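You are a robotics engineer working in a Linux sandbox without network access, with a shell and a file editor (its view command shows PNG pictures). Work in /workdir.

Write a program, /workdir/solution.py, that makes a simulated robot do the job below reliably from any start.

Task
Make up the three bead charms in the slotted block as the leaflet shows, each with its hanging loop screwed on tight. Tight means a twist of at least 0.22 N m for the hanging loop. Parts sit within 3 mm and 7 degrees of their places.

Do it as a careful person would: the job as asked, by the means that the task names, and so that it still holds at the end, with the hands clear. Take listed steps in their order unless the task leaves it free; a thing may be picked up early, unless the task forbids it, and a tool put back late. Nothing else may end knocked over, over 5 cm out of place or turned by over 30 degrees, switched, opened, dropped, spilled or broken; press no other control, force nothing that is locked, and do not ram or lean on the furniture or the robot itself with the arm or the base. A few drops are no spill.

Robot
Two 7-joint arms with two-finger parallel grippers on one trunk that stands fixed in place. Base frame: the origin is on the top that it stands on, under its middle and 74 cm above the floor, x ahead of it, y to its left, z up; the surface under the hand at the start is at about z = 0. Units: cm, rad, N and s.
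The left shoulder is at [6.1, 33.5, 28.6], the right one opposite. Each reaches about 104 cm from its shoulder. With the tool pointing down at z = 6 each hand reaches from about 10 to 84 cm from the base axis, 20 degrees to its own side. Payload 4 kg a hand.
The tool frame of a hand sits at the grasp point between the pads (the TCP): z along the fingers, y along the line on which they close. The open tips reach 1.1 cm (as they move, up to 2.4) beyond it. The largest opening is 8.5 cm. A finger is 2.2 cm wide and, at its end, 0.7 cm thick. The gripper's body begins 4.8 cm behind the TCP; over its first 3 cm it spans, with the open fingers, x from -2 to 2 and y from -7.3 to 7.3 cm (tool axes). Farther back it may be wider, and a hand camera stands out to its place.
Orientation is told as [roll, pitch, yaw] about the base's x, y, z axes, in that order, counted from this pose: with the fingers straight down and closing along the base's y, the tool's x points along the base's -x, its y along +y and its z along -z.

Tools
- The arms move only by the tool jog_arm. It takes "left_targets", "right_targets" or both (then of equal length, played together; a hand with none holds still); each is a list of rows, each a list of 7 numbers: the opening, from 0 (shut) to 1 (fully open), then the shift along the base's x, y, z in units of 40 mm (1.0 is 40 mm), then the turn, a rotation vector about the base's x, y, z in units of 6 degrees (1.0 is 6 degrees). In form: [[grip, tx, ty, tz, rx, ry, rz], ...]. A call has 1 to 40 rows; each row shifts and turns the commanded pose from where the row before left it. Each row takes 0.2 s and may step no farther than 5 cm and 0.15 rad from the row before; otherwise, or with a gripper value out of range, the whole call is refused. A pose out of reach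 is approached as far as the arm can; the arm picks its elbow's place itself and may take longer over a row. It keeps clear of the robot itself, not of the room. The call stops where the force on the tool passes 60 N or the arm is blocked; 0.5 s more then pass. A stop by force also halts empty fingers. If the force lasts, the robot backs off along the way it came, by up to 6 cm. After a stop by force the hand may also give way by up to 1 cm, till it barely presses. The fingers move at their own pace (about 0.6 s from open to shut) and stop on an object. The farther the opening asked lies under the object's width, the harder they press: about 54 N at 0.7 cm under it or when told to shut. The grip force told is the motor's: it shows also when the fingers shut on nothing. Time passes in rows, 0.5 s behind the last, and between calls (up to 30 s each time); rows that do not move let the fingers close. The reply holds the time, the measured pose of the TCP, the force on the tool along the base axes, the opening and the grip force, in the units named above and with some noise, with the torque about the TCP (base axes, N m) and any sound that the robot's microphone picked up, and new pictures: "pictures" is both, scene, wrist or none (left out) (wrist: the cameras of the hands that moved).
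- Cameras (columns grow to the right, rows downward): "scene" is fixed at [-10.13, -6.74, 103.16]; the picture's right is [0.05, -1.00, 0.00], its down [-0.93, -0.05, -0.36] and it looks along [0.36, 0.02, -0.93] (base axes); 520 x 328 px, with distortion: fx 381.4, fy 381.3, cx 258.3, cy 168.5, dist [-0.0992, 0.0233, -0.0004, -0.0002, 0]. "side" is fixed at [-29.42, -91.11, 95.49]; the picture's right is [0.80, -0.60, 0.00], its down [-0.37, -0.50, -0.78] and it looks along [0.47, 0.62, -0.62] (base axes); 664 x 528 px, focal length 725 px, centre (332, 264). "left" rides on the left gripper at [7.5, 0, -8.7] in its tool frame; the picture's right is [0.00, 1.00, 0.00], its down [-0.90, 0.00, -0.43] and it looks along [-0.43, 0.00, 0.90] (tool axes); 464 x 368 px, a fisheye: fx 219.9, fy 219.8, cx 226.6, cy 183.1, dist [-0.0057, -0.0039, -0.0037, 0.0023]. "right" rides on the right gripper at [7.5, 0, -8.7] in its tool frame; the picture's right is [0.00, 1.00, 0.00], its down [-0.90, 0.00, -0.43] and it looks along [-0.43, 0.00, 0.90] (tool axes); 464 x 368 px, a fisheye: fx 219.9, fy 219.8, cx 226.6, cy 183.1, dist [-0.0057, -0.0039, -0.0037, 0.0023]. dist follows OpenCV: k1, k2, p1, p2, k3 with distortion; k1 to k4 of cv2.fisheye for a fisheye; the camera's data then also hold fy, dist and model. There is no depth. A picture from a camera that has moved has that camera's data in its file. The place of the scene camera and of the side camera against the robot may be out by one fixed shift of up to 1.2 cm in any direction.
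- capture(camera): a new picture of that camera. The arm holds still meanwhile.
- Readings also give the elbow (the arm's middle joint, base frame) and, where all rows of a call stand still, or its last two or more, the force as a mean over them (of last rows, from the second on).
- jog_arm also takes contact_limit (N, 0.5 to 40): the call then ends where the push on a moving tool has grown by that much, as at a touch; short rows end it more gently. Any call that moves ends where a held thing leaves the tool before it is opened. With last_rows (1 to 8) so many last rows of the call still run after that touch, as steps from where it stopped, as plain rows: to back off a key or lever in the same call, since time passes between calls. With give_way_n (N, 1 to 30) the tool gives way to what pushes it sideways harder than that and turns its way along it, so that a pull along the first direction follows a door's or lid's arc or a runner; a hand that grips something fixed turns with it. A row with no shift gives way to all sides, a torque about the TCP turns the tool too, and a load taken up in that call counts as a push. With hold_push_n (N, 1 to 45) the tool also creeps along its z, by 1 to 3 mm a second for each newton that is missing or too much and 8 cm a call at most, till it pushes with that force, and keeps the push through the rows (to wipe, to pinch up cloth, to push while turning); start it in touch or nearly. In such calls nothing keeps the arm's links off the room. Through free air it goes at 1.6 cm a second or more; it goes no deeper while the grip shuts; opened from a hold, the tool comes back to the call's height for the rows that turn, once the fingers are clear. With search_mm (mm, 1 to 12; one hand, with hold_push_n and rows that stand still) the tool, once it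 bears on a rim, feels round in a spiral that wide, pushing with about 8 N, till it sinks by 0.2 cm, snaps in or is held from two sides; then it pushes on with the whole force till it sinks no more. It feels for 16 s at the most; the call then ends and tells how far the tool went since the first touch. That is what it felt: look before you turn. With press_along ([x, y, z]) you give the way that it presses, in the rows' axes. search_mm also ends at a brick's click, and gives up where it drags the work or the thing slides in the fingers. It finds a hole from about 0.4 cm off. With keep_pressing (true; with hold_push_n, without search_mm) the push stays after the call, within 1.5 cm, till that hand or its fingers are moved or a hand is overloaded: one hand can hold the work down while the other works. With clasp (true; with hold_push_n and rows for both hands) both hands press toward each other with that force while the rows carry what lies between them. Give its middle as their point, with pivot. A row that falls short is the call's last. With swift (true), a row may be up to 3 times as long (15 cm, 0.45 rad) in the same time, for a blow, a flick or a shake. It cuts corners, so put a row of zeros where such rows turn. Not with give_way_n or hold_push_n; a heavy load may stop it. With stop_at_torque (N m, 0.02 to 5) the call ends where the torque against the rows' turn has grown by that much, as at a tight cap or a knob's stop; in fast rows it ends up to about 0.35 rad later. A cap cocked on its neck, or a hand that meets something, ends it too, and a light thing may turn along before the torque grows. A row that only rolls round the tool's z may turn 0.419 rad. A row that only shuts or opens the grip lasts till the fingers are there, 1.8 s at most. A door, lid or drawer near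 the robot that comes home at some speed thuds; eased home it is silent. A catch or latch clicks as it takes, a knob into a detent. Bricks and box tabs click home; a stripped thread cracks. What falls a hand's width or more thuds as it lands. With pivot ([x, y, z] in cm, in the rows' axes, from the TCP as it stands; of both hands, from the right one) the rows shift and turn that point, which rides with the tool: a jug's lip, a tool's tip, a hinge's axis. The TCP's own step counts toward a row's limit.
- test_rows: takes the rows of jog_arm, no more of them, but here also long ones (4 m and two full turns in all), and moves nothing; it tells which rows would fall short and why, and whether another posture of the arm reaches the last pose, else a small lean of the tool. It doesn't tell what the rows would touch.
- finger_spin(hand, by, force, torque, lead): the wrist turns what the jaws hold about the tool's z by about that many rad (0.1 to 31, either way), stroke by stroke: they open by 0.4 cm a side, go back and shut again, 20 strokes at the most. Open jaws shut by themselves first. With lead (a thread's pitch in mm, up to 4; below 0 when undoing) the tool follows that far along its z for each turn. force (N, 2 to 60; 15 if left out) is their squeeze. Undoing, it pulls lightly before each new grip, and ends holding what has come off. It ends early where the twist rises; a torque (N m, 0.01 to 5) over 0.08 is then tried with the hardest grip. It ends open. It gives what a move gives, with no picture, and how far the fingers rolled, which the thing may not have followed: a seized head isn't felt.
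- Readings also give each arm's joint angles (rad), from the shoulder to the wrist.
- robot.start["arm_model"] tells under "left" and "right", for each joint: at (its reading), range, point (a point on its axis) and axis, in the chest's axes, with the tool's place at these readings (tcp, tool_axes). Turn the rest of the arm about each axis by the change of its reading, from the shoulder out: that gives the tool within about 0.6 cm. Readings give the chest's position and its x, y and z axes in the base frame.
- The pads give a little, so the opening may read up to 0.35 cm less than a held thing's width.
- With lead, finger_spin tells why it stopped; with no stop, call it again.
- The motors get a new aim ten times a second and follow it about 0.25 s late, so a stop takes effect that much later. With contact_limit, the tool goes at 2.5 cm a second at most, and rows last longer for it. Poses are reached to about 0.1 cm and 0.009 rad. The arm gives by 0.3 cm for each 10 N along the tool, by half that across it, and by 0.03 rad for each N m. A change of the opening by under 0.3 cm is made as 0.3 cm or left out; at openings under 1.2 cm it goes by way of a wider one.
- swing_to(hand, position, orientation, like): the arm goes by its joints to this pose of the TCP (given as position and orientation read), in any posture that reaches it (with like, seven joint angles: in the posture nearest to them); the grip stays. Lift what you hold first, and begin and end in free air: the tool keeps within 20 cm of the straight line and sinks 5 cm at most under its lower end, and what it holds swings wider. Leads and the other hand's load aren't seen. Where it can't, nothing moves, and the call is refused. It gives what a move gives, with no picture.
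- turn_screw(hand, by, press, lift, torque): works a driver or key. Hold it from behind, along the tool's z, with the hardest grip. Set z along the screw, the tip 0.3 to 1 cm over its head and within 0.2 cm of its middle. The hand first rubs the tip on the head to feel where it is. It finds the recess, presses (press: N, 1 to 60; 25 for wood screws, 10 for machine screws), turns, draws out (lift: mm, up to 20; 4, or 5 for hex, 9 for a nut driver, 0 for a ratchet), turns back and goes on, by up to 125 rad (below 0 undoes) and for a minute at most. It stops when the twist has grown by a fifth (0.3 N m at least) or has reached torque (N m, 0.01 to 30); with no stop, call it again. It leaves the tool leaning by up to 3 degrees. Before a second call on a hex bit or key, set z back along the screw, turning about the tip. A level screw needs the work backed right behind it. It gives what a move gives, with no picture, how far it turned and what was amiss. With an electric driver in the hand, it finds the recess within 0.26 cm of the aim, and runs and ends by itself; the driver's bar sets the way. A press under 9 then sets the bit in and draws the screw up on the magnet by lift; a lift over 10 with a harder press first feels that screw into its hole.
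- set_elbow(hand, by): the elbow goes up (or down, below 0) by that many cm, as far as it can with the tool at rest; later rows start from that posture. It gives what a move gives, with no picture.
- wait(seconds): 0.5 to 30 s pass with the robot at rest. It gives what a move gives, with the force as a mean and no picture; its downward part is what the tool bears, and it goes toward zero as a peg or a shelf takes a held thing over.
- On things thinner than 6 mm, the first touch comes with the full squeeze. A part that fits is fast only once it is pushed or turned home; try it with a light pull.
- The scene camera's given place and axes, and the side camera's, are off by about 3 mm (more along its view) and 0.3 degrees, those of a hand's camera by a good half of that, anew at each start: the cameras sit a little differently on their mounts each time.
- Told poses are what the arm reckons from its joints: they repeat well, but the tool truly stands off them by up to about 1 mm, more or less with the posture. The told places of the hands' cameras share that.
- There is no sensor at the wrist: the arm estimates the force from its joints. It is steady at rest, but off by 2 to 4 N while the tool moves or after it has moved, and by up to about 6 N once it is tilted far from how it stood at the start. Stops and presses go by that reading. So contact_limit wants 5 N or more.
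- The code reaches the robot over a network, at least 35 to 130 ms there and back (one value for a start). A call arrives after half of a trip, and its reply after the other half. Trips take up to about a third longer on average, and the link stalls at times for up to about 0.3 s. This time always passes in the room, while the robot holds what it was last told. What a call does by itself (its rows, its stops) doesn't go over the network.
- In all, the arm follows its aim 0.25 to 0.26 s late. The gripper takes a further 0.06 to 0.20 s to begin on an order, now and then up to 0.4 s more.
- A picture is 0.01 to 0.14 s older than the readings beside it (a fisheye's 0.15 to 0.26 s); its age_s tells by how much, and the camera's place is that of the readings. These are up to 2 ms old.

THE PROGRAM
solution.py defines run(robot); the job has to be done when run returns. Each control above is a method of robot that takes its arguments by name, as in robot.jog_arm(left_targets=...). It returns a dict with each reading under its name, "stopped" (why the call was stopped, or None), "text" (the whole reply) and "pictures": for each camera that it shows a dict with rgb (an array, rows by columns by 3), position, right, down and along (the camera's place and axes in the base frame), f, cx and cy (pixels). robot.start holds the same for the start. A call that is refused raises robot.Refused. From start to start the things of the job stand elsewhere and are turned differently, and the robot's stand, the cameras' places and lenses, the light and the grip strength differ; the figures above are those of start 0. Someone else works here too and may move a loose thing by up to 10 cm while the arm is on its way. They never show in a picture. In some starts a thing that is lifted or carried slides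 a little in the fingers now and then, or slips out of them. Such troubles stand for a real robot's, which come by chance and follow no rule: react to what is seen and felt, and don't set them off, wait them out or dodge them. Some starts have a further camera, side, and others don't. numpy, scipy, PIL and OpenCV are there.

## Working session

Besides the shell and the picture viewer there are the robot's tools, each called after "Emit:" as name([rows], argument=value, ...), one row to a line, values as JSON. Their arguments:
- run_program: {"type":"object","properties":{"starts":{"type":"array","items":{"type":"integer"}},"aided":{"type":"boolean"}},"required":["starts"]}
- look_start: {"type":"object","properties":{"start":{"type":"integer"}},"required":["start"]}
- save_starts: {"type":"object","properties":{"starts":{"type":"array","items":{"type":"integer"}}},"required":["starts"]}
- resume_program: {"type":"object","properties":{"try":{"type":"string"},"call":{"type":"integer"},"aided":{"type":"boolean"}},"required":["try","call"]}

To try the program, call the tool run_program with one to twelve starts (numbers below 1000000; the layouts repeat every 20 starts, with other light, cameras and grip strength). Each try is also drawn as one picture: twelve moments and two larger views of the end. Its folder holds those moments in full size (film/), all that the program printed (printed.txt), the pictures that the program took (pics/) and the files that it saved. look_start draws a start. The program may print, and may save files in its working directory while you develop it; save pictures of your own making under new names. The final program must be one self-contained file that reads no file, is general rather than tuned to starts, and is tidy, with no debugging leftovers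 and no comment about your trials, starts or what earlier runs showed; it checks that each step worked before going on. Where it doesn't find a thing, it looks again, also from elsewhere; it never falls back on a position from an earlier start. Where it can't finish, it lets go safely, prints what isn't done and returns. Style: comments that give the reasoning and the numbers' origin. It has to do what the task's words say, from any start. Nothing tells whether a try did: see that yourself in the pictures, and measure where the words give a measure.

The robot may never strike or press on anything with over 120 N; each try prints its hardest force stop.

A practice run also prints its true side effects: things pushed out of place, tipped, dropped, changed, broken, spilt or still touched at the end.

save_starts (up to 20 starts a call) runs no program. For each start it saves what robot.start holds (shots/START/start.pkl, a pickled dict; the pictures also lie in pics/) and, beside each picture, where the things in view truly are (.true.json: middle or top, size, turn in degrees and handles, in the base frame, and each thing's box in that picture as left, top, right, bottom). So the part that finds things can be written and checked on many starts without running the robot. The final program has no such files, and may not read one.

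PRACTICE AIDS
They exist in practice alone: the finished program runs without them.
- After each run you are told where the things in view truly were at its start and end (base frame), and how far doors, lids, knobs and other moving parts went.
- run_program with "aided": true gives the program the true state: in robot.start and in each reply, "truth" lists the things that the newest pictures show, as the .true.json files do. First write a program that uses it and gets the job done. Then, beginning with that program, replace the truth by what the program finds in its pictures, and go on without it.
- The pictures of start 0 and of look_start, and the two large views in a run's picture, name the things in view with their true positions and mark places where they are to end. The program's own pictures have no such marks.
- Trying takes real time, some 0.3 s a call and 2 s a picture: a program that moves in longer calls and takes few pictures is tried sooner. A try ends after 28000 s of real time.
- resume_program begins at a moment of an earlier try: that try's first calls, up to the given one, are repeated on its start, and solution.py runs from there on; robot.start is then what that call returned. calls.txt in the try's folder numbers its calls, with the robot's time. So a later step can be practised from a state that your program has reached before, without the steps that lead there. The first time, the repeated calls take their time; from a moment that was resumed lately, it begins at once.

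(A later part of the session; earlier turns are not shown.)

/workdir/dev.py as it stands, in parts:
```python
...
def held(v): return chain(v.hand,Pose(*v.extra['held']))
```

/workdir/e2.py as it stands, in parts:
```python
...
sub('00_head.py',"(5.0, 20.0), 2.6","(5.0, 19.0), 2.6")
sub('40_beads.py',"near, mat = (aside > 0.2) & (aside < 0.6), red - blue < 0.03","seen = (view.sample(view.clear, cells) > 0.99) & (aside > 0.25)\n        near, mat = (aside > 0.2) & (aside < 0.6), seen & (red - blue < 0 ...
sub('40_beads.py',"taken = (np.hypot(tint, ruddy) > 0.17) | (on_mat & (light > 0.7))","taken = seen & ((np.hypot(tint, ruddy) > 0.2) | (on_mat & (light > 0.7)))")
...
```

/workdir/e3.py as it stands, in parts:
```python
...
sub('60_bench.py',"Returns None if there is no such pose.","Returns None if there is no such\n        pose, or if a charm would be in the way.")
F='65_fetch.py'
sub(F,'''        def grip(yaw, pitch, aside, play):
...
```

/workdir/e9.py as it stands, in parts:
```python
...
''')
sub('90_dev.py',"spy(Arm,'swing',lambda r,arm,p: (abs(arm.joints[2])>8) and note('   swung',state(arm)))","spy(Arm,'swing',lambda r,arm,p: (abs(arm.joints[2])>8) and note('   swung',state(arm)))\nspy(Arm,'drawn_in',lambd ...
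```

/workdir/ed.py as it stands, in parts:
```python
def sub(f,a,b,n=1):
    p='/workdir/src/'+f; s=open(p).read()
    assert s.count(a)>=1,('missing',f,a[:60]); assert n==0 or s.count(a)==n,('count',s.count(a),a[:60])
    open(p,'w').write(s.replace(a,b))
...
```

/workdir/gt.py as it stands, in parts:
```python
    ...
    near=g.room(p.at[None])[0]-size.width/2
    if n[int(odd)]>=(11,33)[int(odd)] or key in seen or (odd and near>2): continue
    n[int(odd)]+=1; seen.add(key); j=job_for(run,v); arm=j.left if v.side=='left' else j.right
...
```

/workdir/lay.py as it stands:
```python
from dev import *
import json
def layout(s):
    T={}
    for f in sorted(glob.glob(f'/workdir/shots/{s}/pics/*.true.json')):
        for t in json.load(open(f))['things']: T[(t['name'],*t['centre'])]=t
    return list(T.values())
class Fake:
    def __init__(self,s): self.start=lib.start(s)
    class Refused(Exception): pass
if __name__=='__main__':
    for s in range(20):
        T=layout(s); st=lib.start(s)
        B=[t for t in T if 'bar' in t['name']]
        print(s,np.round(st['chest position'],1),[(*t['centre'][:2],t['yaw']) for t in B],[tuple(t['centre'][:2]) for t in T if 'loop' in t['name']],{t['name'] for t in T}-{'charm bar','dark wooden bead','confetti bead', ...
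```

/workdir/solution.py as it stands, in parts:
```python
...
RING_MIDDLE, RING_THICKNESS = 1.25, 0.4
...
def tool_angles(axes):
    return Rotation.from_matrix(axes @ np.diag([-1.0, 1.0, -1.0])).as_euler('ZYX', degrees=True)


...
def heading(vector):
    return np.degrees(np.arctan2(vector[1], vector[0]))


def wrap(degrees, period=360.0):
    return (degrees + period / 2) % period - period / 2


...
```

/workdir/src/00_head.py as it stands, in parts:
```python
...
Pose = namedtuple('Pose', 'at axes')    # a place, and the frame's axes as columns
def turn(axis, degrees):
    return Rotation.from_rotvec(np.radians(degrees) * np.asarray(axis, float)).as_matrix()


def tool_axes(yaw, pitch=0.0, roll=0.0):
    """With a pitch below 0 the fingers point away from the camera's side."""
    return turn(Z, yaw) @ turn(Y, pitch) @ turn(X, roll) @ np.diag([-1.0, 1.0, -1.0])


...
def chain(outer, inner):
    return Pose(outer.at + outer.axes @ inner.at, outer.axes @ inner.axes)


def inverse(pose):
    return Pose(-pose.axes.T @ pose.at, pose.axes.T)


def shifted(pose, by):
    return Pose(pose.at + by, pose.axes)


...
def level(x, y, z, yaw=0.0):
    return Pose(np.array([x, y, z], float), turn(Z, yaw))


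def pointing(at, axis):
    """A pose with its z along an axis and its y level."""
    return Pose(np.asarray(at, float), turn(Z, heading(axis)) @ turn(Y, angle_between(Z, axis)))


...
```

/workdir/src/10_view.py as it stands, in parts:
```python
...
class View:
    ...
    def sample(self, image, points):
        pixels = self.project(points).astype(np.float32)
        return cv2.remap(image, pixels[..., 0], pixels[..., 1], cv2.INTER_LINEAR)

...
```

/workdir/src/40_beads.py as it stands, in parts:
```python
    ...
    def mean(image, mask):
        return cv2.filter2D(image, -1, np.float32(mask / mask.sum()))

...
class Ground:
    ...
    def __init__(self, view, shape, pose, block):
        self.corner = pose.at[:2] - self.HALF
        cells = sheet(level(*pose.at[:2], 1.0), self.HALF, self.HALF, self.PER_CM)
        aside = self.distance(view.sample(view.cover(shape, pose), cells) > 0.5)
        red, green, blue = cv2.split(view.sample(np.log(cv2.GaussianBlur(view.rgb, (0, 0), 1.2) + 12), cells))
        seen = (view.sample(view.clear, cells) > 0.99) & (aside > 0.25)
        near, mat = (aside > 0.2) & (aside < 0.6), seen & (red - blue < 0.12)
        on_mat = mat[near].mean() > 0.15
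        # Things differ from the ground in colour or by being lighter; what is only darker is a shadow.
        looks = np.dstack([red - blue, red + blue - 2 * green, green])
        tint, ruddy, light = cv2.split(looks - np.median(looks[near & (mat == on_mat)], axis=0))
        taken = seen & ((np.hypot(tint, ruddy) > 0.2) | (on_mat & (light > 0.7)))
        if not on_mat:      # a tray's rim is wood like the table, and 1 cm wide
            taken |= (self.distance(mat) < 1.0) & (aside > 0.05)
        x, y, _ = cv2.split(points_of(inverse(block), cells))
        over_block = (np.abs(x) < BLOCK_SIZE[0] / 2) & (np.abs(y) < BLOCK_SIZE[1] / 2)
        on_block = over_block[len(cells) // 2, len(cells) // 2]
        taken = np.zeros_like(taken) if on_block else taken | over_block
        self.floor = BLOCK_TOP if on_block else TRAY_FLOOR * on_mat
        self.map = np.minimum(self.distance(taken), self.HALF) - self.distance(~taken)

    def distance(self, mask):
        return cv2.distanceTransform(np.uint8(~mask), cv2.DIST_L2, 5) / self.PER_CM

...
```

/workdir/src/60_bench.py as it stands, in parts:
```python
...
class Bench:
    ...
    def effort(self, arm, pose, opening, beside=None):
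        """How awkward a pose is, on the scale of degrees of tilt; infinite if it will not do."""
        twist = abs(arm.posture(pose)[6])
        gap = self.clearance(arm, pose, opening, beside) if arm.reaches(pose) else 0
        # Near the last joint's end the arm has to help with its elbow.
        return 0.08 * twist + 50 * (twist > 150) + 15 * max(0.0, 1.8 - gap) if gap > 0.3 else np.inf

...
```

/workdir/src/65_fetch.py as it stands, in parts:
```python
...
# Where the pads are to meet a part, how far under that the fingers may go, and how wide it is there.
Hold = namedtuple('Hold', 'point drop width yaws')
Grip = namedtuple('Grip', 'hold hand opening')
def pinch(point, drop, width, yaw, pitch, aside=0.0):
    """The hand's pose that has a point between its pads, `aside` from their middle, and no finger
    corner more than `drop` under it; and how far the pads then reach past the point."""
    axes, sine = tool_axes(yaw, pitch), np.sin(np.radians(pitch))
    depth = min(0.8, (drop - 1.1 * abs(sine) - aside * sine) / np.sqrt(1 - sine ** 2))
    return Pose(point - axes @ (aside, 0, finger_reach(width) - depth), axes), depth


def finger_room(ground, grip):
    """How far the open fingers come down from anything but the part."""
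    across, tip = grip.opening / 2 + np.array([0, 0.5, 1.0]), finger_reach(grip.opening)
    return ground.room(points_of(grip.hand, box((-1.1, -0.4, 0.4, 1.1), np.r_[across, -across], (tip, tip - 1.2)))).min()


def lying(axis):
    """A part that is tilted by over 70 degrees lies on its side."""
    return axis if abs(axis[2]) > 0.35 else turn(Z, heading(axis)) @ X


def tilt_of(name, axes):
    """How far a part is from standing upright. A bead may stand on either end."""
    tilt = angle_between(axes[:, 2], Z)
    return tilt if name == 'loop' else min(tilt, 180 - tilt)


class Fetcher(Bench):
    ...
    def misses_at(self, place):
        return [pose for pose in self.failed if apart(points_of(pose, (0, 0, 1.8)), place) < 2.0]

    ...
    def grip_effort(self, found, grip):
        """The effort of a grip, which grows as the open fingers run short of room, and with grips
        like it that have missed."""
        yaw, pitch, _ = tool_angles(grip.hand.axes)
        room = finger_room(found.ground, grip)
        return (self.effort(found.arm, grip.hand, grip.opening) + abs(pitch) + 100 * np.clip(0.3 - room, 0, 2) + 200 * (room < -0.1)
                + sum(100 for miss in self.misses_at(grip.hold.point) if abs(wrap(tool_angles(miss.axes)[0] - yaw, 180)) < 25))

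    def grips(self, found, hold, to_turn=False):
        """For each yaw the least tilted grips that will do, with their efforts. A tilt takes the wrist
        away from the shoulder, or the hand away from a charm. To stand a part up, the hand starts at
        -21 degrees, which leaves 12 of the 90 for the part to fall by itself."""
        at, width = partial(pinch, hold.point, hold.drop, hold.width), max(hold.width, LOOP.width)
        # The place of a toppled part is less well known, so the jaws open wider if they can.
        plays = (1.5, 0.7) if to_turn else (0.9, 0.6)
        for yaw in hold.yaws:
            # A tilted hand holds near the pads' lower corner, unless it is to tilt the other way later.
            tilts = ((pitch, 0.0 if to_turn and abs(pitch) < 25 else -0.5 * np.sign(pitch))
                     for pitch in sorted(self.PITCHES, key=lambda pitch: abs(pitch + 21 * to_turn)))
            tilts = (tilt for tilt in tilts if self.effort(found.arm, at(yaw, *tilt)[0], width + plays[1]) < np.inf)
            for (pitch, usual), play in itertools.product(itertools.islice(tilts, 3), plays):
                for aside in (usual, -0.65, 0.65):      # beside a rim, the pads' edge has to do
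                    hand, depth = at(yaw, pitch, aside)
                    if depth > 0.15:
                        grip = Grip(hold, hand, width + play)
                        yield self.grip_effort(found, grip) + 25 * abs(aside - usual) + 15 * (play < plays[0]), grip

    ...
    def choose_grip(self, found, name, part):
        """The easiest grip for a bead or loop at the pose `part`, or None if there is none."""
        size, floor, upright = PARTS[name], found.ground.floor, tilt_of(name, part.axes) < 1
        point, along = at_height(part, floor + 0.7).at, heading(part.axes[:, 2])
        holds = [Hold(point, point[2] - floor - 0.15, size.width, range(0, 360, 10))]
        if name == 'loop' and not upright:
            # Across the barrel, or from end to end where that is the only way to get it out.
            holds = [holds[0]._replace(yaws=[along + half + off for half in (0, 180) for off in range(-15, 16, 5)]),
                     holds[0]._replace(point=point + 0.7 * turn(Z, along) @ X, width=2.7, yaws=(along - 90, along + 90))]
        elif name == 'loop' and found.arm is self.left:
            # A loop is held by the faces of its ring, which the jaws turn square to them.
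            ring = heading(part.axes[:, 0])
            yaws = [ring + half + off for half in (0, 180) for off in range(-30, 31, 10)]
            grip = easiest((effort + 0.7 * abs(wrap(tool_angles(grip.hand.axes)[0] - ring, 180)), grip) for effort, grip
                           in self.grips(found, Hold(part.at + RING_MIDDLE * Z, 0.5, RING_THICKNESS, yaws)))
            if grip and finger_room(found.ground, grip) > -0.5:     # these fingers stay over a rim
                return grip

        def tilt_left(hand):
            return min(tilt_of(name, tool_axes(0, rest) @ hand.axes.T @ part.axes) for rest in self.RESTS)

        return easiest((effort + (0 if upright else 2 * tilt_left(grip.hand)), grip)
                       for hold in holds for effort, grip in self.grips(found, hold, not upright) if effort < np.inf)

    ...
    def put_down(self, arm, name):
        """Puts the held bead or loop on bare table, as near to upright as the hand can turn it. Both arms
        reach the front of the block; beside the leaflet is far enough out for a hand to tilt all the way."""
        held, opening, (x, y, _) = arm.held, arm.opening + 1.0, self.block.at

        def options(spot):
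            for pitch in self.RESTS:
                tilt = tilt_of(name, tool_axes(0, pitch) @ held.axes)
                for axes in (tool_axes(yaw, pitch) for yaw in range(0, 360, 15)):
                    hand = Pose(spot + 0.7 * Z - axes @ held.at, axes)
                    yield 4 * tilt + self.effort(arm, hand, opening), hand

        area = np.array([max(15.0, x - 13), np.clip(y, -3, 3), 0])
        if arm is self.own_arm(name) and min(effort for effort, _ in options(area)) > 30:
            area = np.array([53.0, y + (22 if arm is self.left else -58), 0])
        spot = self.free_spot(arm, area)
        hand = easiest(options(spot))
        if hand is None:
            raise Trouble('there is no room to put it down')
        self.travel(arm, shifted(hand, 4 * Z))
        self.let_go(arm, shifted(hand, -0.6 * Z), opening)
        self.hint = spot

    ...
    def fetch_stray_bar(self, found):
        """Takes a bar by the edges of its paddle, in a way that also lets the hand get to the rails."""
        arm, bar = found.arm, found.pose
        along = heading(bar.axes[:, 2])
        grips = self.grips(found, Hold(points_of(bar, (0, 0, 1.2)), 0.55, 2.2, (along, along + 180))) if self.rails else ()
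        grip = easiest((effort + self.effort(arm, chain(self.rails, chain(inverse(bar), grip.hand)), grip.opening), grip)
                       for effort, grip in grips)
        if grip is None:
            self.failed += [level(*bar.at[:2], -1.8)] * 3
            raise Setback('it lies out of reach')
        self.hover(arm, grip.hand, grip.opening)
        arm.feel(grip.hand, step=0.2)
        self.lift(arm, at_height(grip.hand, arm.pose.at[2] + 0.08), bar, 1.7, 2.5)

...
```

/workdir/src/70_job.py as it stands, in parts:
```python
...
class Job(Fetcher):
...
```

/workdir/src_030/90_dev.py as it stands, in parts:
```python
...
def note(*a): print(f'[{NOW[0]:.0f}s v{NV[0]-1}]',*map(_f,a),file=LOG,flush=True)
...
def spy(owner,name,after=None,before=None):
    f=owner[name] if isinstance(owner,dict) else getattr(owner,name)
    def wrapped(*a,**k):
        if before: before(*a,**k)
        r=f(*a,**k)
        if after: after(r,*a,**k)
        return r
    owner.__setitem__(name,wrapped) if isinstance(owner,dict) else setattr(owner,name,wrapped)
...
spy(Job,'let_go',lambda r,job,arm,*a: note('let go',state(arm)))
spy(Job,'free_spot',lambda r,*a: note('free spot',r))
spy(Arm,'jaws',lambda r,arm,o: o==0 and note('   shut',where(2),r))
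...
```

```bash
cd /workdir; cat > e4.py <<'E'
from ed import *
sub('40_beads.py','''        seen = (view.sample(view.clear, cells) > 0.99) & (aside > 0.25)
        near, mat = (aside > 0.2) & (aside < 0.6), seen & (red - blue < 0.12)
        on_mat = mat[near].mean() > 0.15
''','''        seen = (view.sample(view.clear, cells) > 0.99) & (aside > 0.3)
        near, mat = (aside > 0.45) & (aside < 0.85), seen & (np.abs(red - blue + 0.1) < 0.22)      # wood gives 0.26 or more
        on_mat = mat[near].mean() > 0.22
''')
sub('40_beads.py',"taken |= (self.distance(mat) < 1.0) & (aside > 0.05)","taken |= (self.distance(mat & (aside > 0.7)) < 1.0) & (aside > 0.05)")
F='65_fetch.py'
sub(F,"Hold = namedtuple('Hold', 'point drop width yaws')","Hold = namedtuple('Hold', 'point drop width yaws to_turn', defaults=[False])")
sub(F,"def grips(self, found, hold, to_turn=False):","def grips(self, found, hold):")
sub(F,"(1.5, 0.7) if to_turn else","(1.5, 0.7) if hold.to_turn else")
sub(F,"0.0 if to_turn and abs","0.0 if hold.to_turn and abs")
sub(F,"21 * to_turn","21 * hold.to_turn")
sub(F,"size.width, range(0, 360, 10))]","size.width, range(0, 360, 10), not upright)]")
sub(F,"holds[0]._replace(point=point + 0.7 * turn(Z, along) @ X, width=2.7, yaws=(along - 90, along + 90))]","Hold(point + 0.7 * turn(Z, along) @ X, holds[0].drop, 2.7, (along - 90, along + 90))]")
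sub(F,"self.grips(found, hold, not upright)","self.grips(found, hold)")
E
python3 e4.py; sed -i "s/    if n\[int(odd)\]>=(11,33)\[int(odd)\] or key in seen or (odd and near>2): continue/    if n[int(odd)]>=(0,33)[int(odd)] or key in seen or near>1.2: continue/" gt.py; python3 gt.py 2; cat > pd.py <<'E'
# best residual tilt at the put-down, for a part that lay on its side and was picked at -21
from lay import *
j=Job(Fake(0))
for bx in (27.7,37.7):
  for by in (-9,1,11):
    j.block=j.left.block=j.right.block=level(bx,by,0); j.charms=[['bar','dark','pink','spacer','blue']]*3; out=[]
    for arm,areas in ((j.left,((53,22),(56,22),(53,12),(50,50))),(j.right,((53,-58),(56,-58),(50,-64)))):
      for x,y in areas:
        hand,_=pinch(np.array([0,0,0.7]),0.55,1.4,0,-21); held=chain(inverse(hand),pointing((0,0,0.7),-X)); best=[]
        if min(tilt_of('loop',tool_axes(0,p)@held.axes) for p in j.RESTS)>50: held=chain(inverse(hand),pointing((0,0,0.7),X))
        for pitch in j.RESTS:
            tilt=tilt_of('loop',tool_axes(0,pitch)@held.axes)
            if tilt>30: continue
            for yaw in range(0,360,15):
                axes=tool_axes(yaw,pitch); h=Pose(np.array([x,by+y,0.7])-axes@held.at,axes)
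                e=max(j.effort(arm,shifted(h,z*Z),2.4) for z in (0,10))
                best.append((4*tilt+100*(tilt>16)+e,round(tilt),yaw,round(e) if e<1e9 else -1))
        out.append(min(best)[1:])
    print(bx,by,*out)
E
python3 pd.py
```

```text
[0.8 1.4]
27.7 -9 (12, 135, 23) (12, 165, 23) (12, 150, 22) (12, 75, 84) (12, 165, 23) (12, 165, 22) (12, 135, 22)
27.7 1 (12, 90, 85) (12, 150, 23) (12, 135, 23) (12, 90, 34) (12, 165, 23) (12, 165, 23) (12, 135, 23)
27.7 11 (12, 90, 84) (12, 90, 34) (12, 90, 85) (12, 225, 23) (12, 270, 34) (12, 180, 23) (12, 270, 34)
37.7 -9 (12, 135, 23) (12, 165, 23) (12, 150, 22) (12, 300, 84) (12, 150, 22) (12, 165, 22) (12, 135, 22)
37.7 1 (15, 75, 29) (12, 150, 23) (12, 135, 23) (12, 90, 34) (12, 165, 23) (12, 150, 22) (12, 135, 23)
37.7 11 (15, 75, 29) (12, 75, 34) (15, 75, 29) (12, 225, 23) (12, 270, 34) (12, 150, 23) (12, 270, 34)
```

View /workdir/v/a.png

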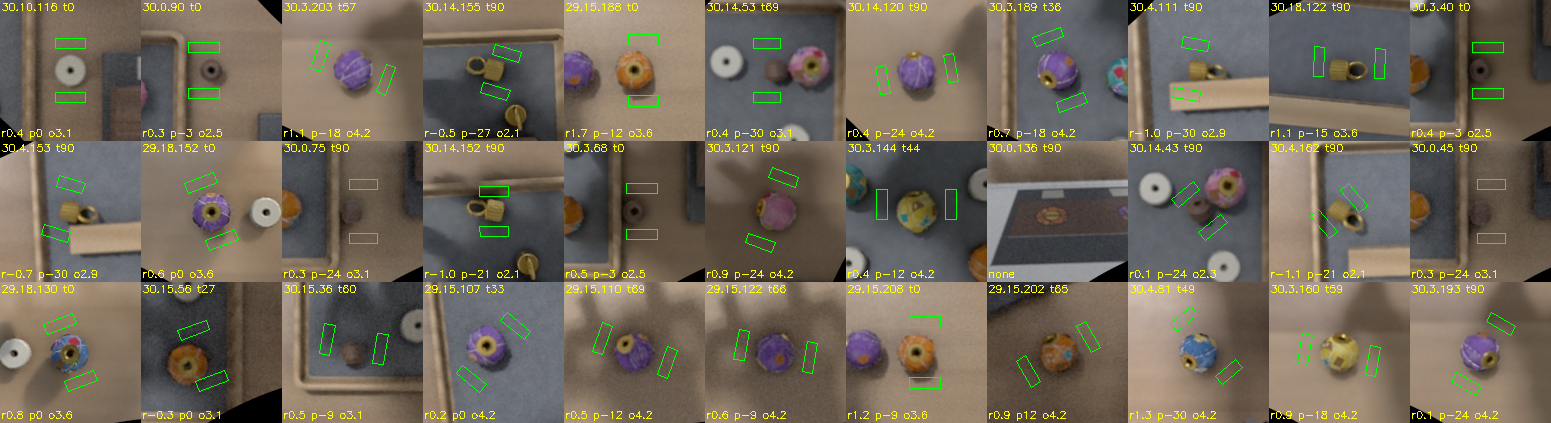

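```bash
cd /workdir; cat > e5.py <<'E'
from ed import *
F='65_fetch.py'
sub(F,'''        room = finger_room(found.ground, grip)
        return (self.effort(found.arm, grip.hand, grip.opening) + abs(pitch) + 100 * np.clip(0.3 - room, 0, 2) + 200 * (room < -0.1)
                + sum(100 for miss in self.misses_at(grip.hold.point) if abs(wrap(tool_angles(miss.axes)[0] - yaw, 180)) < 25))
''','''        cramped = np.interp(finger_room(found.ground, grip), (-2, 0, 0.3), (1000, 30, 0))
        alike = sum(abs(wrap(tool_angles(miss.axes)[0] - yaw, 180)) < 25 for miss in self.misses_at(grip.hold.point))
        return self.effort(found.arm, grip.hand, grip.opening) + abs(pitch) + cramped + 100 * alike
''')
sub(F,'''            holds = [holds[0]._replace(yaws=[along + half + off for half in (0, 180) for off in range(-15, 16, 5)]),
                     Hold(point + 0.7 * turn(Z, along) @ X, holds[0].drop, 2.7, (along - 90, along + 90))]''',
'''            holds = [holds[0]._replace(yaws=either_way(along, 15)),
                     Hold(point + 0.7 * turn(Z, along) @ X, holds[0].drop, 2.7, either_way(along + 90, 10))]''')
sub(F,'''            ring = heading(part.axes[:, 0])
            yaws = [ring + half + off for half in (0, 180) for off in range(-30, 31, 10)]
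''','''            ring = heading(part.axes[:, 0])
            hold = Hold(part.at + RING_MIDDLE * Z, 0.5, RING_THICKNESS, either_way(ring, 30))
''')
sub(F,'''for effort, grip
                           in self.grips(found, Hold(part.at + RING_MIDDLE * Z, 0.5, RING_THICKNESS, yaws)))''','''
                           for effort, grip in self.grips(found, hold))''')
sub(F,"180)), grip) \n","180)), grip)\n")
sub(F,"0.55, 2.2, (along, along + 180)))","0.55, 2.2, either_way(along, 0)))")
sub(F,"def lying(axis):",'''def either_way(yaw, play):
    """The yaws within `play` of a line."""
    return [yaw + half + off for half in (0, 180) for off in range(-play, play + 1, 5)]


def lying(axis):''')
sub(F,'''                    yield 4 * tilt + self.effort(arm, hand, opening), hand
''','''                    # It falls back from 16 degrees. The wrist has to pass the shoulder's height on its way.
                    yield 4 * tilt + 100 * (tilt > 16) + max(self.effort(arm, shifted(hand, z * Z), opening) for z in (0, 10)), hand
''')
sub(F,"np.array([53.0, y +","np.array([55.0, y +")
sub(F,"> 30:\n            area","> 40:\n            area")
D='90_dev.py'
sub(D,"spy(Job,'free_spot'","spy(Job,'choose_grip',lambda r,job,f,*a: note('grip',r and (tool_angles(r.hand.axes).round(),'open',r.opening,'room',round(float(finger_room(f.ground,r)),2),'floor',f.ground.floor,'w',r.hold.width)))\nspy(Job,'hole_axis',lambda r,*a: note('   axis',*r))\nspy(Job,'free_spot'")
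E
python3 e5.py; python3 gt.py 2; ./mk.sh ex/stress.py; python3 -m pyflakes solution.py 2>/dev/null | head; grep -n 'clutter\|find_axis\|found.view' solution.py
```

```text
[0.7 1.3]
```

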